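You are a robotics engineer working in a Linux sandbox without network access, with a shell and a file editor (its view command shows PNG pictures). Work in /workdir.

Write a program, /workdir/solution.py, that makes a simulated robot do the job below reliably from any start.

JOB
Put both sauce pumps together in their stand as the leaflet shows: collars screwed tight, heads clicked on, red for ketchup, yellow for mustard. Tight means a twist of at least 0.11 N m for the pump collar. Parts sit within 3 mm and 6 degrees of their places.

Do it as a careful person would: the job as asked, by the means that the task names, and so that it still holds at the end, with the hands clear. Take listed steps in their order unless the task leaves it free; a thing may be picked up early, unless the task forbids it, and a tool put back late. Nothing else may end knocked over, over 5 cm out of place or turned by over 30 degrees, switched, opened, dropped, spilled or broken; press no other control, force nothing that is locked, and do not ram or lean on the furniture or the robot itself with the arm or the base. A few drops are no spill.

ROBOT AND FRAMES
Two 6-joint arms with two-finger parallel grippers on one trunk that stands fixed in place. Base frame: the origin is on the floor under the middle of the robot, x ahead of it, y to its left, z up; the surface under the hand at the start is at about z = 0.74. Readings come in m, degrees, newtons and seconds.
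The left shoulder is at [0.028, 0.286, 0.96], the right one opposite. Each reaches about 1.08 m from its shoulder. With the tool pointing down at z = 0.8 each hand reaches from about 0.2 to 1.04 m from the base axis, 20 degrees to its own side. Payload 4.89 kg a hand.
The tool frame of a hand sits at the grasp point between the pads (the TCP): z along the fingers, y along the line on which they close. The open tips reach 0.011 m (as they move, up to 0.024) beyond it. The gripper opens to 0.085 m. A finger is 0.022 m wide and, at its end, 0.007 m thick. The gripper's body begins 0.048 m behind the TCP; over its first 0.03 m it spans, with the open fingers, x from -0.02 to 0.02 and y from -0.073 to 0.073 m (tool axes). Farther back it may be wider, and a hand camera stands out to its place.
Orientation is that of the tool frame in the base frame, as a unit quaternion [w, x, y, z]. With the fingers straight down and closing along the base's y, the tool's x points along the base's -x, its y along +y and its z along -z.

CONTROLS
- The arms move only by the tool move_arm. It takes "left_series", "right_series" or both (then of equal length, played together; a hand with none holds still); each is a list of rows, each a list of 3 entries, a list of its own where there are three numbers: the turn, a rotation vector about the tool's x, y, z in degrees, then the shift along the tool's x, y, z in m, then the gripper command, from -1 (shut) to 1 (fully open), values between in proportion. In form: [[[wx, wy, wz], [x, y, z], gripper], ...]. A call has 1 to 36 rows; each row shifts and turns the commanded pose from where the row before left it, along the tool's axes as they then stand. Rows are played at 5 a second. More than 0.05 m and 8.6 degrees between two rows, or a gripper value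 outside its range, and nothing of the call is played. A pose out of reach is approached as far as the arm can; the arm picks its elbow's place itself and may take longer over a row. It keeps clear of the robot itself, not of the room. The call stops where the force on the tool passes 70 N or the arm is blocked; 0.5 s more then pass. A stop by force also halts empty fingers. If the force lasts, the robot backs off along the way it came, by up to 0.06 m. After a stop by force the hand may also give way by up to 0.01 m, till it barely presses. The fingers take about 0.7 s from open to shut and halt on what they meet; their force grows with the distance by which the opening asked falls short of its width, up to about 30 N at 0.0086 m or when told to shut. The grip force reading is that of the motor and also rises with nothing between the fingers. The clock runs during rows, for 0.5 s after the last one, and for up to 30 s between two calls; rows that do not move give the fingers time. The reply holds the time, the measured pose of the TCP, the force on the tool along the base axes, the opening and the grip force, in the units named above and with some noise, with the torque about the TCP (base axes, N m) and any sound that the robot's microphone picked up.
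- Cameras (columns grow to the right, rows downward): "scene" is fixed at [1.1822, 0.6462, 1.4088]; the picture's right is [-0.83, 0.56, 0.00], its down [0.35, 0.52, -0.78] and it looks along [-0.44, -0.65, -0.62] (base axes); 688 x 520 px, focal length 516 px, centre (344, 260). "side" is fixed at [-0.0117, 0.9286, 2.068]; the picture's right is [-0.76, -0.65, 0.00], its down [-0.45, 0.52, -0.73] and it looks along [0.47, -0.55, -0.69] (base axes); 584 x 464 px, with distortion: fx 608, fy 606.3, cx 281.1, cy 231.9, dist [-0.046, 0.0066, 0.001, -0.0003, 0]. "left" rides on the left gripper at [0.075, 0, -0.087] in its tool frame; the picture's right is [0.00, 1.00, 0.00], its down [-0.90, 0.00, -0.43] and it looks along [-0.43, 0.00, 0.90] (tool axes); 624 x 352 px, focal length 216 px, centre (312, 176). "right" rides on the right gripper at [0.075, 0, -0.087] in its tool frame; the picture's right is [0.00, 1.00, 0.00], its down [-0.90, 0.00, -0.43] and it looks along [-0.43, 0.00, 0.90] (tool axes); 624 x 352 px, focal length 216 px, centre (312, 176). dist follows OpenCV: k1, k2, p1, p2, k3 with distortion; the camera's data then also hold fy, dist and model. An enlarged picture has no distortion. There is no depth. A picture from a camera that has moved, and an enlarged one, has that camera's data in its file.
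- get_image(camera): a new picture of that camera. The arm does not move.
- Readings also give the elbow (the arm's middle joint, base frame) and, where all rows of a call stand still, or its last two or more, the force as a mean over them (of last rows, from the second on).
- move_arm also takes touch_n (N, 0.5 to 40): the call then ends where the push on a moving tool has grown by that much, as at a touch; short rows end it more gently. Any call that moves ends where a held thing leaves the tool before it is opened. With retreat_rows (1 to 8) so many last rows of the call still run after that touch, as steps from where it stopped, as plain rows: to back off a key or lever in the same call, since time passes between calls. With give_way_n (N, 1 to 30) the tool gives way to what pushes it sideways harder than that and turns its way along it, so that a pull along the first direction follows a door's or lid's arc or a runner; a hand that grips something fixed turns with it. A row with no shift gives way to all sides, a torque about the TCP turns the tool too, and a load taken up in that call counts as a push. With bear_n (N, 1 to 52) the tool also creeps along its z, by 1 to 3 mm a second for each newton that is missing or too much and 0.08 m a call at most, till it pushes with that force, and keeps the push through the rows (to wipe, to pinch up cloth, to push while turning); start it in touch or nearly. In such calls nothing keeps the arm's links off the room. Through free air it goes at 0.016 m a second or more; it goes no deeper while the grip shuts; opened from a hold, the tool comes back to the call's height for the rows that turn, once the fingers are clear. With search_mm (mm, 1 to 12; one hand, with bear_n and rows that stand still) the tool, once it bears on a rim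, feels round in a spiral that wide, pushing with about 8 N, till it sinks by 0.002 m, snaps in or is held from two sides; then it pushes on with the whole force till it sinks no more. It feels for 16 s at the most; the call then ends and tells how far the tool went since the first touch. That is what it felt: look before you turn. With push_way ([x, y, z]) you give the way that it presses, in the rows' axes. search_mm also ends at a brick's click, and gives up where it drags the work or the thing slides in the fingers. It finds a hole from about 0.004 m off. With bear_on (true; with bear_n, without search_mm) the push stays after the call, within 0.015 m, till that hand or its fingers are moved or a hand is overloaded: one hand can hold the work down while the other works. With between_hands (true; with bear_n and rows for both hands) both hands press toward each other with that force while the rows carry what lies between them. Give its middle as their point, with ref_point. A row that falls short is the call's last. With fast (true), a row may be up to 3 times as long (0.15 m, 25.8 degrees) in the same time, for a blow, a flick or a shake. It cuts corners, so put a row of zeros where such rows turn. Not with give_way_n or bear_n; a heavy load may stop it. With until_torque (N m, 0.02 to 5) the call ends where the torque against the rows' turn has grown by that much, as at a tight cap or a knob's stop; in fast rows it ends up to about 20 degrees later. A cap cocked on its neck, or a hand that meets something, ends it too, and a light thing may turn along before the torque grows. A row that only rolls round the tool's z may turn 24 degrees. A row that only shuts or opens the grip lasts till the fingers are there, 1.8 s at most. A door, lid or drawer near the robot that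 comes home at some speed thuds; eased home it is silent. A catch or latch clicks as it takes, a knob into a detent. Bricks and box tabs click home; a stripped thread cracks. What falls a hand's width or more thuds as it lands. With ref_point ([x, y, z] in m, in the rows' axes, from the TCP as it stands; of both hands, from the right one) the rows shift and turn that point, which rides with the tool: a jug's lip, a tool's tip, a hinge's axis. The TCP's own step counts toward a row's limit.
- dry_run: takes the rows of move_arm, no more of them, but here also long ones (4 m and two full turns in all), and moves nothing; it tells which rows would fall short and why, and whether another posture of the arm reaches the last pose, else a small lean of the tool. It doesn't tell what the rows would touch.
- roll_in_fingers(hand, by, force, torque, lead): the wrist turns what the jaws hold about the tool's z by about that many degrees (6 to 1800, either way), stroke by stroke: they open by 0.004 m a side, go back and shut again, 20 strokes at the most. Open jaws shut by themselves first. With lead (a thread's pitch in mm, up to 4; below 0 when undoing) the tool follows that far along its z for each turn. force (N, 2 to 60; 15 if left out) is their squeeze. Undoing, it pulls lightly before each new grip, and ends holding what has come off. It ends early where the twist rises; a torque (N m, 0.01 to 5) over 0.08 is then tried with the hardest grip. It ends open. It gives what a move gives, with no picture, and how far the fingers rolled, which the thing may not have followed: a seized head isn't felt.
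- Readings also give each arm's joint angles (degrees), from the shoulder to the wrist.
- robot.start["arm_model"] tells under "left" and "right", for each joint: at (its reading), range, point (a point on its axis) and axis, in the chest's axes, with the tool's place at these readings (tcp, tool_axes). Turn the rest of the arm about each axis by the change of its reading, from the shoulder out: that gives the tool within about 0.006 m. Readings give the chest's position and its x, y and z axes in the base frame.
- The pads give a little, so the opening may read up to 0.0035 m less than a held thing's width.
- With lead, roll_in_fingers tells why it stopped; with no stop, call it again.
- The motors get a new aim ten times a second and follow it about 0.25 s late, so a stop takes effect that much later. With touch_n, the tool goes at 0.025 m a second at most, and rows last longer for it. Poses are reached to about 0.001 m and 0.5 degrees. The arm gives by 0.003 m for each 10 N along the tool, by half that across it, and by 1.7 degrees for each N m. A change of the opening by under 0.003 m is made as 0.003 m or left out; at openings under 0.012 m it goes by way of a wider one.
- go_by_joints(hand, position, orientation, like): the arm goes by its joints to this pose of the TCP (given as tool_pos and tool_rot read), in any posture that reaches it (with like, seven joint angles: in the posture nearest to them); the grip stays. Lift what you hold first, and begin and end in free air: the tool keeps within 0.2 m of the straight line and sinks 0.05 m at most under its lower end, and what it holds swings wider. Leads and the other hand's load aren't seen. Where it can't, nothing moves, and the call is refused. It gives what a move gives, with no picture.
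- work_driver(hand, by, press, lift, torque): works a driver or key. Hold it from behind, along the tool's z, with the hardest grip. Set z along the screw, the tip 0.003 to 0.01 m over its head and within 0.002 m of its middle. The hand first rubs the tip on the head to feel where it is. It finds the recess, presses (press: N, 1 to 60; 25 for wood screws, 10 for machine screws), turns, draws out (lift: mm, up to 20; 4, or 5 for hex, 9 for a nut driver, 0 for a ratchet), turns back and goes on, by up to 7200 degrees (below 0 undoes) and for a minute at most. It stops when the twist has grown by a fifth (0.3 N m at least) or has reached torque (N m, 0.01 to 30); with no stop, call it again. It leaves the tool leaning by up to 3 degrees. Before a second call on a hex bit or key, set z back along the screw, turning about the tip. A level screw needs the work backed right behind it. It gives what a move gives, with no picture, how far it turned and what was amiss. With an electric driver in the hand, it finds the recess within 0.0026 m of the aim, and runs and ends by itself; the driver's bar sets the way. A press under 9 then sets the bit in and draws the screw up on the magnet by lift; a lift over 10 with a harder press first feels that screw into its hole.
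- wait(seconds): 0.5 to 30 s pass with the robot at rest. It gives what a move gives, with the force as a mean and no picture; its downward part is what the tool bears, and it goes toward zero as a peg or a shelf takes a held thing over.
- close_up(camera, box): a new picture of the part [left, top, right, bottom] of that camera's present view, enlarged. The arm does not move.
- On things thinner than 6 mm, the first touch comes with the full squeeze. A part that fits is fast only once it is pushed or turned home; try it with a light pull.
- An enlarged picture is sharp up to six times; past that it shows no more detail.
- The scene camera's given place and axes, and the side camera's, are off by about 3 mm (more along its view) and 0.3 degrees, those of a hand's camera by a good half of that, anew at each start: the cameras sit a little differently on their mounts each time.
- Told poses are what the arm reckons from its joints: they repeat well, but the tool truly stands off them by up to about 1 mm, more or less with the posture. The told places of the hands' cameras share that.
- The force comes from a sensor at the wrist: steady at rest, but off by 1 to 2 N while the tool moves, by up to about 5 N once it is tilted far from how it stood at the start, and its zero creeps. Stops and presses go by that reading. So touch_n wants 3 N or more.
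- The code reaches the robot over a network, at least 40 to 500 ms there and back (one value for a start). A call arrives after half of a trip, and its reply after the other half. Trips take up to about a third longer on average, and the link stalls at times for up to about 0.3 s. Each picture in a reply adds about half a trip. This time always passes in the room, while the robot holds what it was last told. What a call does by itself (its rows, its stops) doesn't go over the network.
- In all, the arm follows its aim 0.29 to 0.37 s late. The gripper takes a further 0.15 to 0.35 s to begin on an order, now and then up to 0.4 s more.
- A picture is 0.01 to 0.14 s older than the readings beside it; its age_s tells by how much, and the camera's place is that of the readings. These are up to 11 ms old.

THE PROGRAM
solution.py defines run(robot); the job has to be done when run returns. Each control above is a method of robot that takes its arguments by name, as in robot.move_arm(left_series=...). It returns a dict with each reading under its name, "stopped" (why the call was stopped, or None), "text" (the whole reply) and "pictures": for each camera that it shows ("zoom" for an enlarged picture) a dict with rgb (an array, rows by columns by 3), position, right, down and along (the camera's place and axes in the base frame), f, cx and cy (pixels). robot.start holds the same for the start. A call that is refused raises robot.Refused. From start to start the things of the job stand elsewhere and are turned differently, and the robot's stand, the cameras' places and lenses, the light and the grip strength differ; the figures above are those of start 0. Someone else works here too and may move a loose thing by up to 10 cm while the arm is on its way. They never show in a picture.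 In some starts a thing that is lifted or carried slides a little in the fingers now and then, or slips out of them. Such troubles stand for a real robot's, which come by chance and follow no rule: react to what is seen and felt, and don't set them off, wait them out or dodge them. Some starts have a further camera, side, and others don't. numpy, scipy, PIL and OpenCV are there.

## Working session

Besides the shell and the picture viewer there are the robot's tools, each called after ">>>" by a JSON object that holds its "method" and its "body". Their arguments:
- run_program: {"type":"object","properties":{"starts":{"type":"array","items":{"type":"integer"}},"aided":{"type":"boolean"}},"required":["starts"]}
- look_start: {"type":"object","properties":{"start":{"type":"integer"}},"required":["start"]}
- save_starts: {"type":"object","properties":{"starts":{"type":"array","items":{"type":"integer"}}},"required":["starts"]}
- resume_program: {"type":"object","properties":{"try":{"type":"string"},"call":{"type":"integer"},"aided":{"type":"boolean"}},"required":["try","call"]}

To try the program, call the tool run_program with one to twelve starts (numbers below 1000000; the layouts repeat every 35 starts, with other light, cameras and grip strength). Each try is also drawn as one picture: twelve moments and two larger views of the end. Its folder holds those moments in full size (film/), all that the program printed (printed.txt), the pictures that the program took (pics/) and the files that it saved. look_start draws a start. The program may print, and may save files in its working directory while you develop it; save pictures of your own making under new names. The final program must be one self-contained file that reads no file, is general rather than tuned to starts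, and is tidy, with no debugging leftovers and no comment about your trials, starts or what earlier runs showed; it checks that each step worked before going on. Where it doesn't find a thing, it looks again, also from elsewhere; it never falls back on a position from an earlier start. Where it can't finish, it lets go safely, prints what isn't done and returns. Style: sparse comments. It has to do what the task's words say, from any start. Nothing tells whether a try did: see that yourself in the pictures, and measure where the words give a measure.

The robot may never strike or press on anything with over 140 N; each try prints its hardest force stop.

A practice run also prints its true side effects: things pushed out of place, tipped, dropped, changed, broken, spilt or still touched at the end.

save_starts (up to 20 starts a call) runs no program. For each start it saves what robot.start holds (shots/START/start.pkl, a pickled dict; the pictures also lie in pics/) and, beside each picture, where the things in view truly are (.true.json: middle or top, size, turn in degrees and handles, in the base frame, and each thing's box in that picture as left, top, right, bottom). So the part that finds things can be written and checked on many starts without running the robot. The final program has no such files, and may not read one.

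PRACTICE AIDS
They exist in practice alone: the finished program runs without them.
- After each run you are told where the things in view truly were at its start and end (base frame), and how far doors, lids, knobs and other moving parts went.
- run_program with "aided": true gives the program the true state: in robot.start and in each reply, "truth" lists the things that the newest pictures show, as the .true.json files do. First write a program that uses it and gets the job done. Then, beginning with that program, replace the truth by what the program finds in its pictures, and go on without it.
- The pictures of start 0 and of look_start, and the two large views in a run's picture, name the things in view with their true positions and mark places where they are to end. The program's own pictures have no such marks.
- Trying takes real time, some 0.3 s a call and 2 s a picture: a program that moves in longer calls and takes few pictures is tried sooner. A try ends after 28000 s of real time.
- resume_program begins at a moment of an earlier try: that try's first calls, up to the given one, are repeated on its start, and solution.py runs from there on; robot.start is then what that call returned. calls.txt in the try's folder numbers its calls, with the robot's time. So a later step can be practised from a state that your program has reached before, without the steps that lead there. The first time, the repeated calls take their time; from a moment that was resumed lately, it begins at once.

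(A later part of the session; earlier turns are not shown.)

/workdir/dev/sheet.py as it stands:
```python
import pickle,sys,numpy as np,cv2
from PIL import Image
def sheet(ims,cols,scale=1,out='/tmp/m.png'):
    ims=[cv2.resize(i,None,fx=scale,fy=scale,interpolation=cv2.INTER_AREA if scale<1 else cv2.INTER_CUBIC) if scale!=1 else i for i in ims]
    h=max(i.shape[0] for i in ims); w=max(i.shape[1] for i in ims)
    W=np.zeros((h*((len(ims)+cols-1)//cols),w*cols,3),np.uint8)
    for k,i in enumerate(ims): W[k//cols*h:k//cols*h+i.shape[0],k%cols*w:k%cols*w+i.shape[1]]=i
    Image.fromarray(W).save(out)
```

```bash
cd /workdir; cat src/d_see.py
```

```text
# ---------------------------------------------------------------- seeing

MOUNT = frame((0.075, 0, -0.087), (-0.4314, 0, 0.9021), EY)


class View:
    """A hand camera's picture, with the camera's pose, the tool's pose and the picture's gradient tensor."""

    def __init__(self, picture, mount_error, gap):
        self.rgb = np.asarray(picture['rgb'], np.float32)
        camera = frame(picture['position'], picture['along'], np.array(picture['right']))
        self.eye, self.axes, self.tool = at(camera, *mount_error), camera[:3, :3].T, camera @ inverse(MOUNT)
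        self.hand = [(self.tool @ box.T, box) for box in gripper_boxes(gap)[:-3]]
        self.f, self.centre = picture['f'], np.array([picture['cx'], picture['cy']]) - 0.5
        self.size = np.array(self.rgb.shape[1::-1])
        smooth = cv2.GaussianBlur(self.rgb, (0, 0), 0.8)
        gx, gy = (cv2.Scharr(smooth, -1, dx, 1 - dx) / 32 for dx in (1, 0))
        self.tensor = np.dstack([(gx * gx).mean(2), (gx * gy).mean(2), (gy * gy).mean(2)])
        self.noise = 1.5 + 2.5 * np.sqrt(np.percentile(self.tensor[..., 0] + self.tensor[..., 2], 40))

    def project(self, points):
        local = (points - self.eye) @ self.axes.T
        depth = np.maximum(local[..., 2], 1e-6)
        return self.centre + self.f * local[..., :2] / depth[..., None], depth

    def shows(self, uv, margin=2):
        return np.all((uv > margin) & (uv < self.size - 1 - margin), -1)

    def hidden(self, points, solids, slack):
        return blocked(points, self.eye, solids, slack)


def blocked(points, eye, solids, slack):
    out = np.zeros(len(points), bool)
    if len(points):
        middle = points.mean(0)
        spread, way = np.linalg.norm(points - middle, axis=1).max(), eye - middle
        for T, solid in solids:
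            off = T[:3, 3] - middle
            if np.linalg.norm(off - way * np.clip(off @ way / (way @ way), 0, 1)) < spread + solid.reach:
                out |= solid.blocks((points - T[:3, 3]) @ T[:3, :3], (eye - points) @ T[:3, :3], slack)
    return out


def sample(image, uv):
    uv = np.asarray(uv, np.float32)
    return cv2.remap(image, uv[..., 0], uv[..., 1], cv2.INTER_LINEAR, borderMode=cv2.BORDER_REPLICATE)


def contour(thing, view, others=(), stride=1):
    """The visible edge samples of a thing: points, pixels, picture normals, pixels per metre and weights."""
    rows = thing.shape.edges[::stride]
    points, tangents, radius = apply(thing.T, rows[:, :3]), rows[:, 3:6] @ thing.T[:3, :3].T, rows[:, 6:7]
    ray = view.eye - points
    square = ray - tangents * dot(ray, tangents)[:, None]
    lean = np.abs(radius) / np.maximum(np.linalg.norm(square, axis=1, keepdims=True), 1e-9)
    points = points + radius * np.sqrt(np.maximum(1 - lean ** 2, 0)) * unit(np.cross(tangents, ray))
    points = points + np.abs(radius) * np.minimum(lean, 1) * unit(square)
    uv, depth = view.project(points)
    facing = np.linalg.norm(np.cross(tangents, unit(ray)), axis=1)
    keep = view.shows(uv) & (lean[:, 0] < 0.9) & (facing > 0.15)
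    if thing.kind not in ('spring', 'ball'):
        keep[keep] = ~view.hidden(points[keep], thing.solids(), 0.0007)
    keep[keep] = ~view.hidden(points[keep], others, 0.0003)
    keep[keep] = ~view.hidden(points[keep], view.hand, -0.0008)
    points, uv, depth = points[keep], uv[keep], depth[keep]
    across = np.cross(points - view.eye, tangents[keep])
    across /= np.linalg.norm(across @ view.axes[:2].T, axis=1, keepdims=True) + 1e-12
    return points, uv, across @ view.axes[:2].T, across * (view.f / depth)[:, None], rows[keep, 7] * facing[keep]


class Evidence:
    """The picture edges near a thing's outline in some views, as a function of a small move of the thing."""
    PEAKS = 5

    def __init__(self, thing, views, others, span, stride=1):
        self.middle = thing.middle
        parts = [self.gather(thing, view, others, span, stride) for view in views]
        parts = [p for p in parts if p] or [(np.zeros((1, 6)), *np.zeros((2, 1, self.PEAKS)), np.zeros(1))]
        self.slope, self.where, self.strength, self.weight = (np.concatenate(p).astype(np.float32) for p in zip(*parts))
        self.seen = self.weight.sum() * stride / thing.shape.edges[:, 7].sum()

    def gather(self, thing, view, others, span, stride):
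        if not view.shows(view.project(self.middle)[0], -0.1 * view.f / np.linalg.norm(self.middle - view.eye)):
            return None
        points, uv, normal, gain, weight = contour(thing, view, others, stride)
        if len(points) < 3:
            return None
        n = int(span * np.linalg.norm(gain, axis=1).mean()) + 4
        steps = np.arange(-n, n + 1)
        t = sample(view.tensor, uv[:, None] + steps[:, None] * normal[:, None])
        nx, ny = normal.T[..., None]
        energy = np.maximum(t[..., 0] * nx * nx + 2 * t[..., 1] * nx * ny + t[..., 2] * ny * ny, 0)
        aligned = (energy / (t[..., 0] + t[..., 2] + 1e-6)) ** 4
        size = np.sqrt(energy)
        a, b, c = size[:, :-2], size[:, 1:-1], size[:, 2:]
        nearby = cv2.dilate(size.astype(np.float32), np.ones((1, 7)))
        strength = (aligned * energy / (energy + view.noise ** 2 + 0.1 * nearby ** 2))[:, 1:-1] * ((b >= a) & (b > c))
        where = steps[1:-1] + np.clip(0.5 * (a - c) / (a - 2 * b + c - 1e-9), -0.5, 0.5)
        best = np.argsort(-strength, 1)[:, :self.PEAKS]
        slope = np.hstack([gain, np.cross(points - self.middle, gain) * np.pi / 180])
        return slope, np.take_along_axis(where, best, 1), np.take_along_axis(strength, best, 1), weight

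    def tolerance(self, blur):
        return np.hypot(0.7, blur * np.linalg.norm(self.slope[:, :3], axis=1))[:, None]

    def scores(self, moves, blur):
        off = (self.where - (moves.astype(np.float32) @ self.slope.T)[..., None]) / self.tolerance(blur)
        return (self.strength * np.exp(-0.5 * off * off)).max(-1) @ self.weight / (self.weight.sum() + 1e-9)

    def climb(self, move, blur, centre, spread):
        """One reweighted least squares step, with a normal prior on the move."""
        tolerance = self.tolerance(blur)
        pull = self.strength * np.exp(-0.5 * ((self.where - (self.slope @ move)[:, None]) / tolerance) ** 2)
        mass = (pull ** 2).sum(1) + 1e-9
        aim = (pull ** 2 * self.where).sum(1) / mass
        weight = 0.1 * self.weight * pull.max(1) / tolerance[:, 0] ** 2
        A = self.slope @ spread
        step = np.linalg.solve(A.T @ (A * weight[:, None]) + np.eye(A.shape[1]), A.T @ (weight * (aim - self.slope @ centre)))
        return centre + spread @ step


def freedom(shift, turn, axes=np.eye(3)):
    """How far a pose may be off, as a matrix: metres along and degrees about some axes."""
    out = np.zeros((6, 6))
    out[:3, :3], out[3:, 3:] = axes * np.asarray(shift), axes * np.asarray(turn)
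    return out


def fit(thing, views, spread, others=(), tries=200, stride=1, rounds=3):
    """Moves the thing to where its edges agree best with the pictures, and scores it there."""
    rng = np.random.default_rng(0)
    size = np.linalg.norm(thing.shape.edges[:, :3] - (0, 0, thing.shape.height / 2), axis=1).mean()
    span = np.linalg.norm(spread[:3], axis=1).max() + 0.5 * size * np.radians(np.linalg.norm(spread[3:], axis=1).max())
    centre = np.zeros(6)
    for k in range(rounds):
        seen = Evidence(thing, views, others, 2 * span, stride)
        blur = max(0.25 * span, 0.0001)
        starts = [np.zeros(6)]
        if tries and k == 0:
            moves = rng.normal(size=(tries, 6)) * rng.uniform(0.3, 1.2, (tries, 1)) @ spread.T
            starts += list(moves[np.argsort(-seen.scores(moves, blur))[:4]])
        for i, move in enumerate(starts):
            for b in np.geomspace(blur, 0.0001, 7):
                move = seen.climb(move, b, centre, spread)
            starts[i] = move
        move = starts[np.argmax(seen.scores(np.array(starts), 0.0002))]
        thing.T = shifted(turned(thing.T, seen.middle, move[3:]), move[:3])
        centre, span = centre - move, min(span, 0.002)
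    thing.score, thing.seen = float(seen.scores(move[None], 0.0003)[0]), seen.seen
    return thing


def mount_error(picture, gap):
    """Where the camera sits off its told place, in its own axes, from the look of the open fingers."""
    view = View(picture, np.zeros(3), gap)
    view.hand = []
    fingers = Thing('pads', view.tool, shape=pads(gap))
    fit(fingers, [view], freedom((0.0015, 0.0015, 0.004), 0, view.axes.T), tries=1500)
    return view.axes @ (view.tool - fingers.T)[:3, 3], fingers.score
```

```bash
cd /workdir; cat src/e_find.py
```

```text
# ---------------------------------------------------------------- finding things on the table

def rests(tilt, step=360, spins=(0,), first=0, last=360):
    """Orientations with the axis at a tilt, for all ways round."""
    return [spin(way) @ pose(turn=EY * tilt) @ spin(own) for way in range(first, last, step) for own in spins]


BOARD_TOP = TABLE + 0.008
RESTS = {
    'left board': [rests(0, 3)], 'right board': [rests(0, 3)], 'stand': [rests(0, 3, last=180), rests(0, 3, first=180)],
    'leaflet': [rests(0, 1, first=way, last=way + 90) for way in range(-45, 315, 90)],
    'jar': [rests(0), rests(9, 36)],
    'cover': [rests(0), rests(6, 45)],
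    'barrel': [rests(0, 15, last=60), rests(86, 5, (0, 30), last=180), rests(86, 5, (0, 30), first=180)],
    'ball': [rests(0)],
    'spring': [rests(0, 90), rests(90, 10, (0, 90, 180, 270), last=180)],
    'plunger': [rests(0), rests(95, 6), rests(86, 6)],
    'collar': [rests(0), rests(18, 45)],
    'head': [rests(0, 15), rests(22, 60, range(0, 360, 24)), rests(82, 12, (-74, 74))],
}
FLAT = ('left board', 'right board', 'stand', 'leaflet')


def lowest(thing):
    rows = thing.shape.edges
    upward = (rows[:, 3:6] @ thing.T[:3, :3].T)[:, 2]
    return (apply(thing.T, rows[:, :3])[:, 2] - np.abs(rows[:, 6]) * np.sqrt(1 - np.minimum(upward ** 2, 1))).min()


def solids_of(things):
    return [solid for thing in things for solid in thing.solids()]


def distance(points, solids, limit=0.03):
    """Signed distance from points to the nearest solid; what is beyond the limit counts as the limit."""
    flat = points.reshape(-1, 3)
    out = np.full(len(flat), limit)
    low, high = flat.min(0), flat.max(0)
    for T, solid in solids:
        if np.linalg.norm(T[:3, 3] - np.clip(T[:3, 3], low, high)) < solid.reach + limit:
            local = (flat - T[:3, 3]) @ T[:3, :3]
            near = np.flatnonzero(np.einsum('ij,ij->i', local, local) < (solid.reach + limit) ** 2)
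            out[near] = np.minimum(out[near], solid.distance(local[near]))
    return out.reshape(points.shape[:-1])


def looks(points, views, others):
    """Which part of some points on a surface shows red, yellow, blue, green or dark, or glitters as small steel does."""
    found = [np.zeros((1, 4))]
    for view in views:
        uv = view.project(points)[0]
        uv = uv[None, view.shows(uv) & ~view.hidden(points, others, 0.001) & ~view.hidden(points, view.hand, -0.001)]
        if uv.size:
            energy = sample(view.tensor, uv)[0] @ (1, 0, 1)
            found.append(np.c_[cv2.cvtColor(sample(view.rgb, uv), cv2.COLOR_RGB2HSV)[0], energy / (energy + view.noise ** 2)])
    hue, saturation, value, busy = np.vstack(found).T
    vivid = saturation * value > 12 + 0.2 * value
    out = {name: np.mean(vivid & (np.abs(wrap(hue - middle)) < width))
           for name, middle, width in (('red', 357, 22), ('yellow', 48, 22), ('blue', 212, 28), ('green', 145, 32))}
    return {**out, 'dark': np.mean(~vivid & (value < 130)), 'glitter': (busy.mean() / 0.75) ** 2}


def judge(thing, views, others):
    """The edge score, lowered where the surface looks wrong or little of the thing was seen."""
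    score = thing.score * thing.seen / (thing.seen + 0.15)
    for names, expected, points in thing.shape.patches:
        shiny = names == ['glitter']
        share = looks(apply(thing.T, points), views, others if shiny else others + thing.solids())
        thing.colour = max(names, key=share.get)
        score *= np.clip(share[thing.colour] / expected, 0.25, 2 if shiny else 1)
    return score


def leeway(thing):
    """How far a roughly known pose of a resting thing may be off."""
    if thing.kind in FLAT:
        return freedom((0.003, 0.003, 0.0005), (0, 0, 2))
    return freedom((0.002, 0.002, 0.0007), (1, 1, 5)) if thing.axis[2] > 0.999 else freedom(0.002, 5)


def refit(thing, views, spread, others, slides, stride=1):
    """Long parts also match, less well, when slid or spun along themselves: tries those poses too."""
    steps = np.arange(-5, 6) if slides else np.zeros(1)
    if thing.kind == 'spring':
        moves = [(0.00185 * k, 90 * k) for k in steps] if slides else [(0, turn) for turn in range(0, 360, 45)]
    elif thing.kind in ('barrel', 'plunger'):
        moves = [(0.0025 * k, turn) for k in steps[::2] for turn in ((0, 20, 40) if thing.kind == 'barrel' else (0,))]
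    else:
        return thing
    tries = [Thing(thing.kind, thing.T @ pose(UP * slide, UP * turn)) for slide, turn in [(0, 0)] + moves]
    thing.T = max(tries, key=lambda t: judge(fit(t, views, spread * 0.5, others, 0, stride, 1), views, others)).T
    return fit(thing, views, spread, others, 600)


class Search:
    """Casts the picture edges of all views onto level planes, where edges that lie in a plane add up."""
    CELL, RISE, PAD = 0.002, 0.004, 130

    def __init__(self, views, low, high):
        self.views, self.low = views, np.array(low)
        self.cells = np.ceil((np.array(high) - low) / self.CELL).astype(int)
        self.rays = [self.edge_rays(view) for view in views]
        self.planes = {}
        above = {'rgb': np.zeros((400, 400, 3)), 'position': UP * 10, 'along': -UP, 'right': EX, 'f': 4000, 'cx': 200, 'cy': 200}
        self.above = View(above, np.zeros(3), 0.085)
        self.above.hand = []

    @staticmethod
    def edge_rays(view):
        xx, xy, yy = np.moveaxis(view.tensor, -1, 0)
        turn, energy = 0.5 * np.arctan2(2 * xy, xx - yy), np.hypot(2 * xy, xx - yy)
        normal = np.dstack([np.cos(turn), np.sin(turn)])
        uv = np.dstack(np.meshgrid(*map(np.arange, view.size))).astype(np.float32)
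        strength = energy / (energy + view.noise ** 2 + 0.1 * cv2.dilate(energy, np.ones((7, 7))))
        keep = (energy >= sample(energy, uv + normal)) & (energy > sample(energy, uv - normal)) & (strength > 0.35)
        rays = np.c_[(uv[keep] - view.centre) / view.f, np.ones(keep.sum())] @ view.axes
        across = np.cross(rays, np.c_[-normal[keep][:, 1], normal[keep][:, 0]] @ view.axes[:2])
        rays = rays / -np.minimum(rays[:, 2:], -0.2)
        weight = strength[keep] * np.exp(2j * np.arctan2(across[:, 1], across[:, 0])) / view.f
        keep = ~view.hidden(view.eye + rays * (view.eye[2] - TABLE), view.hand, -0.002)
        return rays[keep], weight[keep]

    def explain(self, thing):
        """Takes the edges of a known thing out of the search."""
        solids = thing.solids()[1 if 'board' in thing.kind or thing.kind == 'stand' else 0:]
        for i, (view, (rays, weight)) in enumerate(zip(self.views, self.rays)):
            keep = ~view.hidden(view.eye + rays * (view.eye[2] - TABLE), solids, -0.0012)
            self.rays[i] = rays[keep], weight[keep]
        self.planes = {}

    def plane(self, level):
        if level not in self.planes:
            size = self.cells + 2 * self.PAD
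            field, cover = np.zeros(size.prod(), complex), np.zeros(size, np.float32)
            for view, (rays, weight) in zip(self.views, self.rays):
                drop = view.eye[2] - TABLE - level * self.RISE
                cell = np.rint(((view.eye + rays * drop)[:, :2] - self.low) / self.CELL).astype(int) + self.PAD
                keep = np.all((cell >= 0) & (cell < size), 1)
                np.add.at(field, cell[keep] @ (size[1], 1), weight[keep] * drop / self.CELL)
                corners = np.c_[(np.array([(0, 0), (1, 0), (1, 1), (0, 1)]) * view.size - view.centre) / view.f, np.ones(4)] @ view.axes
                corners = ((view.eye + corners * drop / -np.minimum(corners[:, 2:], -0.2))[:, :2] - self.low) / self.CELL
                cover += cv2.fillConvexPoly(np.zeros(size, np.uint8), np.int32(corners[:, ::-1] + self.PAD), 1)
            field = cv2.GaussianBlur(np.float32(np.dstack([field.real, field.imag]).reshape(*size, 2)), (0, 0), 0.75)
            field *= (2 / (cover + 0.7))[..., None]
            field *= 100 / np.maximum(np.hypot(field[..., 0], field[..., 1]), 1)[..., None]
            turns = np.arange(8) * np.pi / 4
            self.planes[level] = [np.int8(field[..., 0] * np.cos(a) + field[..., 1] * np.sin(a)) for a in turns]
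        return self.planes[level]

    def match(self, thing):
        """The coarse score of a thing, as it is posed over the origin, for every cell."""
        points, _, _, across, weight = contour(thing, self.above)
        cells = np.rint(points[:, :2] / self.CELL).astype(int) + self.PAD
        levels = np.rint((points[:, 2] - TABLE) / self.RISE).astype(int)
        turns = np.rint(bearing(across) / 22.5).astype(int) % 8
        total = np.zeros(self.cells, np.int16)
        picks = np.searchsorted(np.cumsum(weight), (np.arange(64) + 0.5) / 64 * weight.sum())
        for k in picks:
            (i, j), (n, m) = cells[k], self.cells
            total += self.plane(levels[k])[turns[k]][i:i + n, j:j + m]
        return total

    def guesses(self, kind, count, boards):
        """The most likely poses of a kind of thing, for each way in which it may rest."""
        grid = self.low + self.CELL * np.moveaxis(np.indices(self.cells), 0, -1)
        off_board = np.full(self.cells, 1.0)
        for board in boards:
            local = (grid - board.T[:2, 3]) @ board.T[:2, :2]
            off_board = np.minimum(off_board, (np.abs(local) - board.shape.solids[0].half[:2]).max(-1))
        out = []
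        for family in RESTS[kind]:
            best, which, poses = np.zeros(self.cells, np.int16), np.zeros(self.cells, np.int16), []
            slack = 0.004 if family[0][2, 2] > 0.999 else 0.03
            floors = [(TABLE, True)] if kind in FLAT else [(TABLE, off_board > -slack), (BOARD_TOP, off_board < slack)]
            for turn in family:
                thing = Thing(kind, turn)
                resting = shifted(turn, -thing.middle * (1, 1, 0) - UP * (0 if kind in FLAT else lowest(thing)))
                for floor, allowed in floors:
                    poses.append(shifted(resting, UP * floor))
                    total = self.match(Thing(kind, poses[-1])) * allowed
                    which[total > best] = len(poses) - 1
                    np.maximum(best, total, out=best)
            peaks = np.argwhere((best == cv2.dilate(best, np.ones((7, 7)))) & (best > 500))
            for i, j in peaks[np.argsort(-best[tuple(peaks.T)])[:count]]:
                out.append(Thing(kind, shifted(poses[which[i, j]], (*grid[i, j], 0))))
        return out

    def find(self, kind, count, known, confirm):
        """Up to so many things of a kind that keep out of the known ones and of each other."""
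        others, found = solids_of(known), []
        guesses = self.guesses(kind, count + (1 if kind in FLAT else 3), [t for t in known if 'board' in t.kind])
        guesses.sort(key=lambda t: -judge(fit(t, self.views, leeway(t), others, 100, 2, 2), self.views, others))
        for thing in guesses[:count + 3]:
            thing.score = judge(refit(thing, self.views, leeway(thing), others, thing.axis[2] < 0.7, 2), self.views, others)
        self.tried = guesses[:count + 3]
        for thing in sorted(guesses[:count + 3], key=lambda t: -t.score):
            body = apply(thing.T, thing.shape.edges[:, :3])
            apart = all(np.linalg.norm(thing.middle - t.middle) > 0.016 for t in found)
            inside = np.mean(distance(body, others + solids_of(found)) < -0.002)
            if len(found) < count and thing.score > 0.15 and apart and inside < 0.1 and confirm(thing):
                found.append(thing)
        for thing in found:
            self.explain(thing)
        return found
```

```bash
cd /workdir; cat src/f_plan.py
```

```text
# ---------------------------------------------------------------- keeping clear

ROOM_SIDE = 0.8
FLOOR_CREDIT = 0.005    # the fingers may come this much nearer to a floor than to other things
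BALL_AT = np.r_[0.3:1:5j, 2:3:10j, 3.33:5:6j, 5.33:6:3j]
BALL_RADII = np.interp(BALL_AT, (0, 2, 2.3, 2.9, 3, 5, 5.5), (0.065, 0.068, 0.05, 0.048, 0.056, 0.058, 0.045))
BALL_WEIGHTS = np.maximum(1 - np.abs(BALL_AT[:, None] - np.arange(7)), 0)


def arm_balls(hand, T):
    """The middles of balls that cover the arm at these tool poses."""
    corners = arm_at(hand, joints_for(hand, T)[0])[1]
    upper = corners[..., :2, :] + corners[..., 3:4, :] - corners[..., 2:3, :]
    return BALL_WEIGHTS @ np.concatenate([upper, corners[..., 1:, :]], -2)


def hand_solids(T, gap):
    return [(T @ solid.T, solid) for solid in gripper_boxes(gap) + [Tube(0, 42, -290, -145)]]


def arm_solids(hand, T, gap):
    return hand_solids(T, gap) + [(pose(p), Ball(r)) for p, r in zip(arm_balls(hand, T), BALL_RADII)]


@lru_cache(None)
def hand_skin(gap_mm, step):
    return np.vstack([box.skin(step if k < 8 else 1.7 * step) for k, box in enumerate(gripper_boxes(gap_mm * MM))])


def skin(gap, step=0.006):
    return hand_skin(round(gap / MM), step)


def clearance(hand, poses, points, solids):
    """For each tool pose, how near the arm and some points that ride with the tool come to anything."""
    out = []
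    for p, radii, limit in ((apply(poses, points), 0, 0.03), (arm_balls(hand, poses), BALL_RADII, 0.1)):
        room = np.minimum(p[..., 2] - TABLE + FLOOR_CREDIT, ROOM_SIDE - np.abs(p[..., 1]))
        out.append((np.minimum(distance(p, solids, limit), room) - radii).min(-1))
    return np.minimum(*out)


def sweep(T, way, steps):
    return np.array([shifted(T, way * s) for s in steps])


def joint_line(hand, A, B, step=0.045, turn=8.0):
    """Tool poses on the way from A to B that is straight in the joints, without A."""
    first, last = joints_for(hand, A)[0], joints_for(hand, B)[0]
    share = np.linspace(0, 1, 61)
    fine = arm_at(hand, first + np.outer(share, last - first))[0]
    turns = np.degrees(Rotation.from_matrix(np.swapaxes(fine[:-1, :3, :3], 1, 2) @ fine[1:, :3, :3]).magnitude())
    effort = np.r_[0, np.cumsum(np.maximum(np.linalg.norm(np.diff(fine[:, :3, 3], axis=0), axis=1) / step, turns / turn) + 1e-9)]
    share = np.interp(np.linspace(0, effort[-1], int(effort[-1]) + 2)[1:], effort, share)
    return arm_at(hand, first + np.outer(share, last - first))[0]


def raised(hand, T, rise):
    """A pose higher by so much, drawn in toward the shoulder where it would be out of reach."""
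    inward = unit((shoulder(hand) - T[:3, 3]) * (1, 1, 0))
    poses = sweep(shifted(T, UP * rise), inward, np.arange(0, 0.3, 0.01))
    within = np.flatnonzero(joints_for(hand, poses)[1] > 0)
    return poses[within[0]] if len(within) else None


def strain(hand, *poses):
    """A cost for poses near the ends of the joints' ranges; infinite beyond them."""
    margin = np.min([joints_for(hand, T)[1] for T in poses], 0)
    return np.where(margin > 0, np.maximum(1 - margin / 15, 0) ** 2 * 1.5, np.inf)


def travel(hand, A, B):
    return np.abs(joints_for(hand, A)[0] - joints_for(hand, B)[0]).max(-1) / 360


def cheapest(costs, extra, patience=60):
    """The best of some options, where each has a known cost and a further one that is slow to work out."""
    best, which, misses = np.inf, None, 0
    for k in np.argsort(costs):
        if not costs[k] < best - 0.05 or misses > patience:
            break
        total = costs[k] + extra(k)
        misses += best < np.inf
        if total < best:
            best, which = total, k
    return best, which


# ---------------------------------------------------------------- grasps and seats

# Width, the stretch of the axis that may be held, the lowest that a finger may reach, the distance from the axis,
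# the leans of the tool, and the step round the axis.
GRIPS = {
    'jar': [(4.6, 50, 85, 60, r, (0, 10, 20), 15) for r in (42.25, -42.25)],
    'cover': [(43, 10.5, 22, 11.5, 0, (0, 10, 20, 30), 15)],
    'barrel': [(39, 85, 94, 80, 0, (0, 15, 30, 45), 60), (28.6, 25, 84, 38, 0, (45, 55, 65, 75, 87), 15)],
    'ball': [(16, 4, 12, -3, 0, (0, 10, 20, 30), 15)],
    'spring': [(20, 20, 50, 21, 0, (0, 15, 30, 45, 55, 65, 75, 90), 15)],
    'plunger': [(10, 25, 78, 28, 0, (0, 15, 30, 45, 55, 65, 75, 85, 95), 15)],
    'collar': [(39, 1, 17, 1.5, 0, (0, 10, 20, 30, 45), 15)],
    'head': [(33.6, 12, 22, 1.5, 0, (0, 10, 20, 30, 45, 60, 75), 15)],
}
# In the leaflet's order: what a part goes onto, its height there, the height of the mouth that it enters,
# and the height that the fingers must stay above.
SEATS = {
    'jar': ('stand', 8, 50, 50), 'cover': ('jar', 79, 85, 85), 'barrel': ('cover', -63, 22, 22),
    'ball': ('barrel', 5, 106, 106), 'spring': ('barrel', 23, 106, 106), 'plunger': ('barrel', 73, 106, 106),
    'collar': ('barrel', 100.5, 151, 94), 'head': ('plunger', 67, 78, 40),
}
HOVER, ABOVE_MOUTH, BACK_OFF = 0.07, 0.014, 0.06


def finger_low(G, width):
    """The height on a part that the fingers reach down to, for a tool pose in the part's frame."""
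    return apply(G, np.array([(x, 0, fingertip(width)) for x in (-0.011, 0.011)]))[..., 2].min(-1)


def drop_for(kind, G, width):
    _, seat, _, ledge = SEATS[kind]
    return np.maximum((ledge + 1.5 - seat) * MM - finger_low(G, width), 0)


@lru_cache(None)
def grips_for(kind):
    """Ways to hold a part, but for the turn about its axis: the tool's pose, the width, a cost and the step."""
    out = {}
    for width, z0, z1, lowest_finger, radius, leans, step in GRIPS[kind]:
        zone = np.arange(z0 + 0.25, z1, 0.5)
        for lean in {sign * lean for lean in leans for sign in (1, -1)}:
            c, s = np.cos(np.radians(lean)), np.sin(np.radians(lean))
            for reach in (0, 2, 4, 6, 9) if lean else (6,):
                for low in np.arange(lowest_finger, z1 - 4, 1.5 if z1 - z0 < 20 else 5):
                    height = low + reach * c + 11 * abs(s)
                    across, depth = (zone - height) * s, reach + (zone - height) * c
                    contact = 0.5 * np.sum((np.abs(across) < 9.5) & (depth > 1) & (depth < 30)) / min(z1 - z0, 18)
                    G = frame(np.array([radius, 0, height]) * MM, (0, s, -c), np.array([0, c, s]))
                    G = G @ pose(UP * (reach * MM - fingertip(width * MM)))
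                    cost = 3 * (1 - min(contact, 1)) ** 2 + abs(lean) / 40 + drop_for(kind, G, width * MM) / 0.04
                    if contact > 0.35:
                        out[width, radius, lean, reach, low] = G, width * MM, cost - 0.01 * reach, step
    return list(out.values())


class Pump:
    def __init__(self, colour):
        self.colour, self.parts = colour, {}

    def seat(self, kind, height=None):
        """The upright pose at a height on the thing that this kind of part goes onto, turned as the spout should be."""
        base, seat = self.parts[SEATS[kind][0]], SEATS[kind][1] if height is None else height
        point = at(base.T, WELLS[self.colour] * MM if kind == 'jar' else 0, 0, SEATS[kind][2] * MM)
        if kind == 'collar':
            point = at(base.T, z=0.106)
        level = base.T[2, 3] + seat * MM
        return frame((*point[:2], level), UP, -self.parts['stand'].T[:3, 1])

    def mouth(self, kind):
        if kind == 'collar':
            return shifted(self.seat(kind), at(self.parts['plunger'].T, z=0.078) - self.seat(kind)[:3, 3])
        return self.seat(kind, SEATS[kind][2])


class Hand:
    def __init__(self, name, T):
        self.name, self.aim, self.gap, self.grip = name, T, 0.085, 1.0
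        self.held = self.hold = self.width = None
        self.bias, self.mount_error = np.zeros(3), np.zeros(3)

    def skin(self, step):
        points = [skin(self.gap, step)]
        if self.held:
            points += [apply(inverse(self.hold), solid.skin(step)) for solid in self.held.shape.solids]
        return np.vstack(points)


class Placing:
    """The tool's poses for putting a held part on a pump, with the part turned by so much from its seat."""

    def __init__(self, pump, kind, G, width, turn):
        self.drop = drop_for(kind, G, width)
        self.final = shifted(pump.seat(kind), UP * self.drop) @ spin(turn) @ G
        self.entry = pump.mouth(kind) @ spin(turn) @ G
        self.hover = shifted(self.entry, UP * ABOVE_MOUTH)
        self.away = self.final @ pose(-UP * BACK_OFF)
        self.opening = 0.056 if kind == 'barrel' else width + 0.012


class Grasp:
    def __init__(self, hand, T, width, opening, lift):
        self.hand, self.T, self.width, self.opening = hand, T, width, opening
        self.hover, self.lifted = T @ pose(-UP * HOVER), shifted(T, UP * lift)


class Scene:
    """What is known to stand where, and plans for the arms among it."""

    def __init__(self, hands):
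        self.hands, self.things = hands, []

    def obstacles(self, *without):
        out = []
        for thing in self.things:
            if thing not in without and all(thing is not hand.held for hand in self.hands.values()):
                solids = thing.solids()
                if thing.kind in FLAT[:3]:
                    solids[0] = shifted(solids[0][0], -UP * FLOOR_CREDIT), solids[0][1]
                out += solids
        return out

    def other(self, hand):
        return self.hands[OTHER[hand.name]]

    def other_arm(self, hand):
        other = self.other(hand)
        return arm_solids(other.name, other.aim, other.gap) + (other.held.solids() if other.held else [])

    def route(self, hand, goal):
        """Tool poses on a free way to the goal, over the tops of the loose parts."""
        solids, points, name = self.obstacles() + self.other_arm(hand), hand.skin(0.012), hand.name
        ends = np.array([hand.aim, goal])
        slack = clearance(name, ends, points, solids)

        @lru_cache(None)
        def free(i, j):
            poses = joint_line(name, stops[i], stops[j], 0.025, 6)
            off = np.linalg.norm(apply(poses, points[::40])[:, None] - apply(ends, points[::40]), axis=-1).max(-1)
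            return np.all(clearance(name, poses, points, solids) > np.minimum((slack + 0.1 * off).min(1) - 0.004, 0.015))

        stops = list(ends)
        if close(*ends, 0.04, 25) and free(0, 1):
            return list(joint_line(name, *ends))
        lows = apply(ends, points)[..., 2].min(1)
        for extra in (0, 0.05, 0.11, 0.2):
            stops += [raised(name, T, max(TABLE + 0.135 - low, 0) + extra) for T, low in zip(ends, lows)]
        rng = np.random.default_rng(1)
        middles = rng.uniform((-35, -15, 50, 80, 60, -90), (35, 25, 115, 150, 120, 90), (40, 6))
        stops += list(arm_at(name, middles)[0])
        ways = [(0, i, *via, j, 1) for i in range(2, 10, 2) for j in range(3, 10, 2) for via in [(), *zip(range(10, 50))]
                if stops[i] is not None and stops[j] is not None]
        joints = [None if T is None else joints_for(name, T)[0] for T in stops]
        ways.sort(key=lambda way: 60 * len(way) + sum(np.linalg.norm(joints[i] - joints[j]) for i, j in zip(way, way[1:])))
        for way in ways:
            legs = list(zip(way, way[1:]))
            if all(free(*leg) for leg in legs[::-1]):
                return [T for i, j in legs if not close(stops[i], stops[j], 1e-4, 0.01) for T in joint_line(name, stops[i], stops[j])]
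        raise Trouble(f'the {name} arm has no free way')

    def placing(self, hand, part, G, width, pump):
        """The best way to put a part, held like this, on a pump, and its cost."""
        name, kind, solids = hand.name, part.kind, self.obstacles(part)
        turns = np.r_[0, np.arange(0, 360, 15) - bearing(pump.seat(kind)[:3, :3] @ G[:3, 1])]
        every = Placing(pump, kind, G, width, turns)
        costs = strain(name, every.final, every.hover, every.away) + np.abs(joints_for(name, every.final)[0][:, 5]) / 300
        costs += np.r_[0, np.full(24, 3)] if kind == 'head' else np.r_[np.inf, np.zeros(24)]
        if hand.held:
            costs += travel(name, hand.aim, every.hover) * (8 if close(hand.aim, every.hover[0], 0.12, 360) else 0.5)
        neighbours = self.obstacles(part, *pump.parts.values())

        def crowding(k):
            way = Placing(pump, kind, G, width, turns[k])
            wide = clearance(name, np.array([way.final, way.hover, way.away]), skin(way.opening, 0.012), neighbours).min()
            tight = min(clearance(name, np.array([way.final, way.entry, way.hover]), skin(width), solids).min(),
                        clearance(name, sweep(way.final, -way.final[:3, 2], (0, 0.02, BACK_OFF)), skin(way.opening), solids).min())
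            return np.inf if tight < 0.0003 or wide < 0.005 else max(1 - wide / 0.02, 0)

        cost, k = cheapest(costs, crowding, 6)
        return cost, None if k is None else Placing(pump, kind, G, width, turns[k])

    def grasp(self, part, hands, onward, lift=0.05, refused=()):
        """The best grasp of a part and its cost, given what it costs to go on from a way of holding it."""
        grips, solids = grips_for(part.kind), self.obstacles(part)
        upright = part.axis[2] > 0.998
        first = bearing(part.T[:3, :3].T @ (EX if upright else UP))
        options = [(i, turn + (first if step < 60 else 0)) for i, (*_, step) in enumerate(grips) for turn in range(0, 360, step)]
        index, turns = (np.array(column) for column in zip(*options))
        poses = part.T @ spin(turns) @ np.array([grip[0] for grip in grips])[index]
        widths, costs = (np.array([grip[k] for grip in grips])[index] for k in (1, 2))
        costs = costs + angle(poses[:, :3, 2], -UP) / 60 + 10 * np.maximum(angle(poses[:, :3, 2], -UP) / 50 - 1, 0)
        floors = [thing.solids()[0] for thing in self.things if thing.kind in FLAT[:3]]
        for width in set(widths):
            some = np.flatnonzero((widths == width) & (costs < 12))
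            corners = apply(poses[some], np.vstack([skin(width, 1), skin(width + 0.008, 1)[:64]]))
            ok = corners[..., 2].min(1) > TABLE + 0.0013
            if ok.any():
                ok[ok] = distance(corners[ok], floors, 0.002).min(1) > 0.0013
            if ok.any():
                ok[ok] = distance(corners[ok], solids, 0.002).min(1) > 0
            costs[some[~ok]] = np.inf
        keep = np.flatnonzero(costs < 12)
        options = [(hand, k) for hand in hands for k in keep]
        totals = [costs[keep] + strain(hand.name, poses[keep], poses[keep] @ pose(-UP * HOVER), shifted(poses[keep], UP * lift))
                  + 0.8 * np.clip(0.5 - 4 * SIDE[hand.name] * part.T[1, 3], 0, 3)
                  + travel(hand.name, hand.aim, poses[keep] @ pose(-UP * HOVER)) * (1 if len(hands) > 1 else 6) for hand in hands]
        further, found = {}, {}

        def crowding(n):
            hand, k = options[n]
            T, width, key = poses[k], widths[k], (hand.name, index[k], turns[k] if part.kind == 'head' else 0)
            if further.get(key) == np.inf or any(close(T, R, 0.01, 12) for R in refused):
                return np.inf
            if distance(apply(T, skin(width + 0.002)), part.solids()).min() < -0.0005:
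                return np.inf
            way_in, best = sweep(T, -T[:3, 2], (0, 0.01, 0.022, 0.035, 0.05, HOVER)), np.inf
            for spare in (0.016, 0.008):
                if distance(apply(way_in, skin(width + spare)), part.solids()).min() > 0.002:
                    room = clearance(hand.name, way_in, skin(width + spare), solids).min()
                    cost = 2.5 * max(1 - room / 0.006, 0) + (0.5 if spare < 0.01 else 0)
                    if room > 0 and cost < best:
                        best, found[n] = cost, Grasp(hand, T, width, width + spare, lift)
                    if best < 0.5:
                        break
            if best == np.inf or clearance(hand.name, sweep(T, UP, np.linspace(0, lift, 5)), skin(width), solids).min() < 0:
                return np.inf
            if key not in further:
                further[key] = onward(hand, inverse(part.T) @ T, width)
            return best + further[key]

        cost, n = cheapest(np.concatenate(totals), crowding)
        return cost, found.get(n)

    def viewpoint(self, hand, points, reach, heights, wish, avoid=(), screens=()):
        """A free pose from which the hand's camera sees the points, from about that far and at one of these elevations."""
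        target, solids, name = points.mean(0), self.obstacles(), hand.name
        way, height, side, roll = (g.ravel() for g in np.meshgrid(np.arange(0, 360, 20), heights, (-0.6, 0, 0.6), np.arange(0, 360, 30)))
        back = heading(way) * np.cos(np.radians(height))[:, None] + np.outer(np.sin(np.radians(height)), UP)
        in_camera = frame(np.zeros(3), np.c_[side, np.full(len(side), -0.3), np.ones(len(side))], EX)
        poses = frame(target + reach * back, -back, heading(way + 90)) @ spin(roll) @ inverse(MOUNT @ in_camera)
        costs = strain(name, poses) + 2 * travel(name, hand.aim, poses) + angle(poses[:, :3, 2], -UP) / 90 + wish(back)
        shade = solids_of([t for t in self.things if t.kind in ('leaflet', 'jar', 'barrel', 'cover')]) + list(screens)
        around_it = solids + self.other_arm(hand)

        @lru_cache(None)
        def unseen(*eye):
            return np.mean(blocked(points, np.array(eye), shade, 0.001))

        def trouble(k):
            hidden = unseen(*at(poses[k] @ MOUNT).round(4))
            if hidden > 0.7 or clearance(name, poses[k], hand.skin(0.012), around_it) < 0.025:
                return np.inf
            return 4 * hidden if clearance(name, poses[k], hand.skin(0.02), avoid) > 0.029 else np.inf

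        _, k = cheapest(costs, trouble, 150)
        if k is None:
            raise Trouble(f'the {name} camera has no view')
        return poses[k]
```

```bash
cd /workdir; cat dev/collect1.py; echo ------; cat dev/off.py; echo -----; cat dev/tplan.py; echo -----; cat dev/t7.py
```

```text
import pickle, time
CAMERA_AT = np.array([0.075, 0, -0.087])
CAMERA_AXES = np.array([[0, 1, 0], [-0.9021, 0, -0.4314], [-0.4314, 0, 0.9021]])
class B:
    def __init__(s, robot): s.r = robot; s.last = robot.start; s.grip = {'left': 1., 'right': 1.}; s.pics = []
    def tool(s, h):
        w, x, y, z = s.last[h + '_tool_rot']; T = pose(s.last[h + '_tool_pos']); T[:3, :3] = Rotation.from_quat([x, y, z, w]).as_matrix(); return T
    def play(s, paths, **k):
        n = max(map(len, paths.values()))
        for i in range(0, n, 36):
            ser = {}
            for h, P in paths.items():
                A = s.tool(h); rows = []
                for j in range(i, min(n, i + 36)):
                    T = P[min(j, len(P) - 1)]
                    rows.append([turn_between(A, T).tolist(), (inverse(A) @ T)[:3, 3].tolist(), s.grip[h]]); A = T
                ser[h + '_series'] = rows
            s.last = s.r.move_arm(**ser, **k)
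            if s.last['stopped']: print('STOP', s.last['text'])
    def shot(s, h, box, tag):
        r = s.r.close_up(camera=h, box=[int(v) for v in box])
        p = dict(r['pictures']['zoom']); p.update(tag=tag, hand=h, box=box, truth=r.get('truth'), state={k: v for k, v in s.last.items() if k not in ('pictures', 'text', 'truth', 'arm_model')}, keys=list(r))
        s.pics.append(p)
    def pixel(s, h, X):
        c = CAMERA_AXES @ (at(inverse(s.tool(h)), *X) - CAMERA_AT)
        return 312 + 215.8 * c[0] / c[2], 176 + 215.8 * c[1] / c[2], c[2]
def run(robot):
    b = B(robot); t0 = time.time()
    def spot(h, k):
        sd = SIDE[h]; k = k if sd > 0 else 7 - k
        x = (0.69, 0.87)[k % 2]; y = sd * (-0.03 + 0.08 * k)
        T = frame((0, 0, 0), -UP + EX * (0, 0.25)[k % 2], -sd * EY)
        return shifted(T, np.array([x, y, 1.135]) - at(T, *CAMERA_AT))
    b.play({h: line(b.tool(h), shifted(b.tool(h), UP * (1.05 - b.tool(h)[2, 3]))) for h in SIDE})
    for h in SIDE: b.shot(h, [156, 150, 468, 326], 'open')
    for k in range(8):
        b.play({h: line(b.tool(h), spot(h, k)) for h in SIDE})
        for h in SIDE:
            T = b.tool(h)
            u, v, _ = b.pixel(h, [0.8, T[1, 3], TABLE]); u = int(np.clip(u, 176, 448))
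            b.shot(h, [u - 176, 0, u + 176, 199], 'survey')
    def jline(h, B):
        qa, qb = joints_for(h, b.tool(h))[0], joints_for(h, B)[0]
        n = 1
        while True:
            P = arm_at(h, qa + (qb - qa) * np.linspace(0, 1, n + 1)[:, None])[0]
            if all(np.linalg.norm((P[i + 1] - P[i])[:3, 3]) < 0.045 and np.linalg.norm(turn_between(P[i], P[i + 1])) < 8 for i in range(n)): return list(P[1:])
            n += 1
    covers = {}
    for p in b.pics:
        for t in p['truth']:
            if 'cover' in t['name']: covers['left' if t['centre'][1] > 0 else 'right'] = np.array(t['centre'])
    for k, yaw in enumerate((0, 70, -70, -140, 0)):
        goal = {}
        for h in SIDE:
            T = frame((0, 0, 0), -UP + EX * (0.0 if k < 4 else 0.4), -heading(SIDE[h] * yaw))
            X = covers[h] + 0
            goal[h] = shifted(T, X - at(T, 0.02, 0, 0.14))
            if k == 0: goal[h] = shifted(goal[h], UP * 0.02)
        if k == 0: b.play({h: jline(h, shifted(goal[h], UP * 0.04 - EX * 0.08)) for h in SIDE})
        for h in SIDE:
            if joints_for(h, goal[h])[1] < 0: goal[h] = shifted(goal[h], -EX * 0.04)
        if min(joints_for(h, goal[h])[1] for h in SIDE) < 0: continue
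        b.play({h: jline(h, goal[h]) for h in SIDE})
        for h in SIDE:
            u, v, d = b.pixel(h, covers[h]); hh = 215.8 * 0.052 / d; w = hh * 624 / 352
            u = np.clip(u, w, 624 - w); v = np.clip(v, hh, 352 - hh)
            b.shot(h, [u - w, v - hh, u + w, v + hh], 'cover')
            if k == 0:
                b.shot(h, [190, 196, 260, 236], 'tipA'); b.shot(h, [364, 196, 434, 236], 'tipB')
    for g, tag in ((0.0, 'half'), (-1.0, 'shut')):
        b.grip = {'left': g, 'right': g}
        b.play({h: [b.tool(h)] * 6 for h in SIDE})
        for h in SIDE: b.shot(h, [224, 185, 400, 284], tag)
    pickle.dump(b.pics, open('pics.pkl', 'wb'))
------
import pickle,glob,sys,time,os
sys.path.insert(0,'/workdir/dev'); sys.path.insert(0,'/workdir')
from sheet import sheet
for _f in sorted(glob.glob('/workdir/src/[a-y]_*.py')): exec(compile(open(_f).read(),_f,'exec'))
np.set_printoptions(precision=2,suppress=True,linewidth=170)
NAMES={'sauce jar':'jar','steel jar cover':'cover','pump barrel':'barrel','valve ball':'ball','pump spring':'spring','pump plunger':'plunger','pump collar':'collar','red pump head':'head','yellow pump head':'head','sauce pump stand':'stand'}
def load(s):
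    return pickle.load(open(glob.glob(f'/workdir/runs/01[34]_start{s}/pics.pkl')[0],'rb'))
STARTS=[0,2,3,4,5,7,8,9,12,15,19,25,28,30,34]
def tool_of(state,h):
    w,x,y,z=state[h+'_tool_rot']; T=pose(state[h+'_tool_pos']); T[:3,:3]=Rotation.from_quat([x,y,z,w]).as_matrix(); return T
def truths(P):
    out=[]
    for p in P:
        for t in p.get('truth') or []:
            if not any(o['name']==t['name'] and np.linalg.norm(np.subtract(o['centre'],t['centre']))<0.004 for o in out): out.append(t)
    return out
def overlay(view,things,scale=1,others=(),crop=None,col=(255,0,255)):
    im=view.rgb.astype(np.uint8); o=np.zeros(2)
    if crop is not None:
        uv,d=view.project(crop[0]); r=int(crop[1]*view.f/d)
        o=np.round(uv-r); 
        im=cv2.warpAffine(im,np.array([[1,0,-o[0]],[0,1,-o[1]]],float),(2*r,2*r)); scale=crop[2]/(2*r)
    im=cv2.resize(im,None,fx=scale,fy=scale,interpolation=cv2.INTER_CUBIC)
    for t in things:
        for u,v in (contour(t,view,others)[1]-o+0.5)*scale-0.5: cv2.circle(im,(int(round(u)),int(round(v))),0 if scale<1.2 else 1,col,-1)
    return im
def residuals(t,views,groups,others=()):
    """median signed residual (mm, along 'outward' from the given ref) per edge group"""
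    out=[]
    for g in groups:
        tt=Thing(t.kind,t.T,shape=Shape(t.shape.solids,[g],t.shape.height/MM))
        r=[]
        for v in views:
            pts,uv,nrm,gain,w=contour(tt,v,others)
            if len(pts)<3: continue
            E=Evidence(tt,[v],others,0.0015)
            if len(E.weight)!=len(pts): continue
            k=np.argmax(E.strength*np.exp(-0.5*(E.where/np.linalg.norm(gain,axis=1)[:,None]/0.0008)**2),1); i=np.arange(len(k))
            r.append(np.c_[apply(inverse(t.T),pts),gain@t.T[:3,:3],E.where[i,k],E.strength[i,k]])
        out.append(np.vstack(r) if r else np.zeros((0,8)))
    return out
def views_of(P,tags=('survey',)):
    cal={p['hand']:mount_error(p,0.0852)[0] for p in P if p['tag']=='open'}
    out=[]
    for p in P:
        if p['tag'] in tags:
            v=View(p,cal[p['hand']],p['state'][p['hand']+'_finger_gap']); v.tag=p['tag']; v.name=p['hand']; out.append(v)
    return out
def from_truth(t):
    k=NAMES.get(t['name'])
    if k is None: return None
    c=np.array(t['centre']); H=SHAPES[k].height
    return k,c,t['tilt'],t['yaw']
def regress(r,circ=True):
    r=r[r[:,7]>0.3]
    if len(r)<10: return None
    rad=unit(r[:,:3]*(1,1,0)); A=np.c_[dot(r[:,3:6],rad),r[:,5]]*1e-3; b=r[:,6]; w=r[:,7]/np.linalg.norm(r[:,3:6],axis=1)*1000
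    x=np.zeros(2)
    for i in range(8):
        e=(b-A@x)*1000/np.linalg.norm(r[:,3:6],axis=1); ww=w/(1+(e/0.3)**2)
        x=np.linalg.solve(A.T@(A*ww[:,None]**2)+np.eye(2)*1e-1,A.T@(b*ww**2))
    return x,np.median(np.abs(e)),len(r)
-----
exec(open('/workdir/dev/off.py').read())
from multiprocessing import Pool
def one(s):
    F=[Thing(k,T,c) for k,T,c in pickle.load(open(f'/tmp/found{s}.pkl','rb'))]
    hands={h:Hand(h,frame((0.6,0.35*SIDE[h],1.05),-UP,-EX)) for h in SIDE}
    sc=Scene(hands); sc.things=F; stand=[t for t in F if t.kind=='stand'][0]
    pumps=[Pump(c) for c in WELLS]; out=[]
    for p in pumps: p.parts['stand']=stand
    for kind in SEATS:
        for p in pumps:
            loose=[t for t in F if t.kind==kind and all(t is not q.parts.get(kind) for q in pumps)]
            board=[t for t in F if t.kind==('left board' if p.colour=='red' else 'right board')][0]
            part=min(loose,key=lambda t:np.linalg.norm(t.middle-board.middle))
            t0=time.time()
            cost,g=sc.grasp(part,list(hands.values()),lambda h,G,w:sc.placing(h,part,G,w,p)[0])
            m=f'{kind[:4]}'
            if g is None: out.append(m+f' NONE tilt {angle(part.axis,UP):.0f} at {part.middle*1000}'); part.T=p.seat(kind); p.parts[kind]=part; continue
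            h=g.hand; G=inverse(part.T)@g.T; pc,pl=sc.placing(h,part,G,g.width,p); t1=time.time()
            m+=f' {h.name[0]} c{cost:.1f}+{pc:.1f} t{angle(part.axis,UP):.0f} l{angle(g.T[:3,2],-UP):.0f}/{angle(G[:3,2],-UP):.0f} d{pl.drop*1000:.0f} {t1-t0:.1f}s'
            try:
                o=sc.other(h); mouth=p.mouth(kind)[:3,3]
                pts=mouth+np.vstack([around(0.012,z) for z in (0.002,0.02)])
                own=unit(at(pl.hover@MOUNT)-mouth)
                av=[x for T in (g.T,g.hover,pl.hover,pl.final,pl.away) for x in arm_solids(h.name,T,0.085)]
                W=sc.viewpoint(o,pts,0.27,(25,38),lambda b:3*(b@own)**2,av,hand_solids(pl.hover,g.width)); t2=time.time()
                n=len(sc.route(o,W)); o.aim=W
                h.gap=g.opening; n2=len(sc.route(h,g.hover)); h.aim=g.lifted; h.gap=g.width; h.held=part; h.hold=G
                n3=len(sc.route(h,pl.hover))
                m+=f' w{angle(at(W@MOUNT)-mouth,own):.0f} {t2-t1:.1f}s r{n},{n2},{n3} {time.time()-t2:.1f}s'
            except Trouble as e: m+=' TROUBLE '+str(e)
            h.aim=pl.away; h.held=None; h.gap=pl.opening
            part.T=p.seat(kind); p.parts[kind]=part; out.append(m)
    return f'START {s}\n  '+'\n  '.join(' | '.join(out[i:i+2]) for i in range(0,16,2))
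if __name__=='__main__':
    S=[int(a) for a in sys.argv[1:]] or STARTS
    with Pool(2) as p:
        for m in p.imap(one,S): print(m)
-----
exec(open('/workdir/dev/off.py').read())
from multiprocessing import Pool
def one(s):
    P=load(s); TR=[x for x in map(from_truth,truths(P)) if x]; V=views_of(P); t0=time.time()
    se=Search(V,(0.44,-0.64),(1.12,0.64)); known=[]; msg=[]
    for kind,n in (('left board',1),('right board',1),('stand',1),('leaflet',1),('jar',2),('cover',2),('head',2),('barrel',2),('collar',2),('plunger',2),('spring',2),('ball',2)):
        t1=time.time(); F=se.find(kind,n,known,lambda t:t.score>0.2); known+=F; m=f'{kind[:6]}:'; bad=len(F)<n
        for t in F:
            c=t.middle if kind!='head' else at(t.T,0.0155,0,0.011)
            tr=[x for x in TR if x[0]==kind]
            x=min(tr,key=lambda x:np.linalg.norm(x[1]-c)) if tr else None
            if x and (np.linalg.norm(x[1]-c)<0.1 or kind!='head'):
                e=np.linalg.norm(c-x[1])*1000; dt=abs(angle(t.axis,UP)-x[2])
                m+=f' {t.score:.2f}'+(f' y{wrap(bearing(t.T[:3,0])-x[3]):.0f}' if kind=='stand' else '')
                if e>(3.5 if kind!='head' else 7) or (dt>4 and kind!='ball'): m+=f'[e={(c-x[1])*1000} tilt {angle(t.axis,UP):.0f}/{x[2]}]'
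            else: m+=f' {t.score:.2f}'+(f'{t.colour[0]}' if kind=='head' else '')+(f' {t.T[:2,3]*1000} {bearing(t.T[:3,0]):.0f}' if kind=='leaflet' else '')
        rest=[t for t in se.tried if all(np.linalg.norm(t.middle-f.middle)>0.03 for f in F)]
        if bad: m+=' MISSING'
        if rest and (bad or 'board' not in kind): b=max(rest,key=lambda t:t.score); m+=f' ({b.score:.2f})'
        msg.append(m)
    pickle.dump([(t.kind,t.T,t.colour) for t in known],open(f'/tmp/found{s}.pkl','wb'))
    return f'START {s} {time.time()-t0:.0f}s '+'; '.join(msg)
if __name__=='__main__':
    S=[int(a) for a in sys.argv[1:]] or STARTS
    with Pool(2) as p:
        for m in p.imap(one,S): print(m)
```

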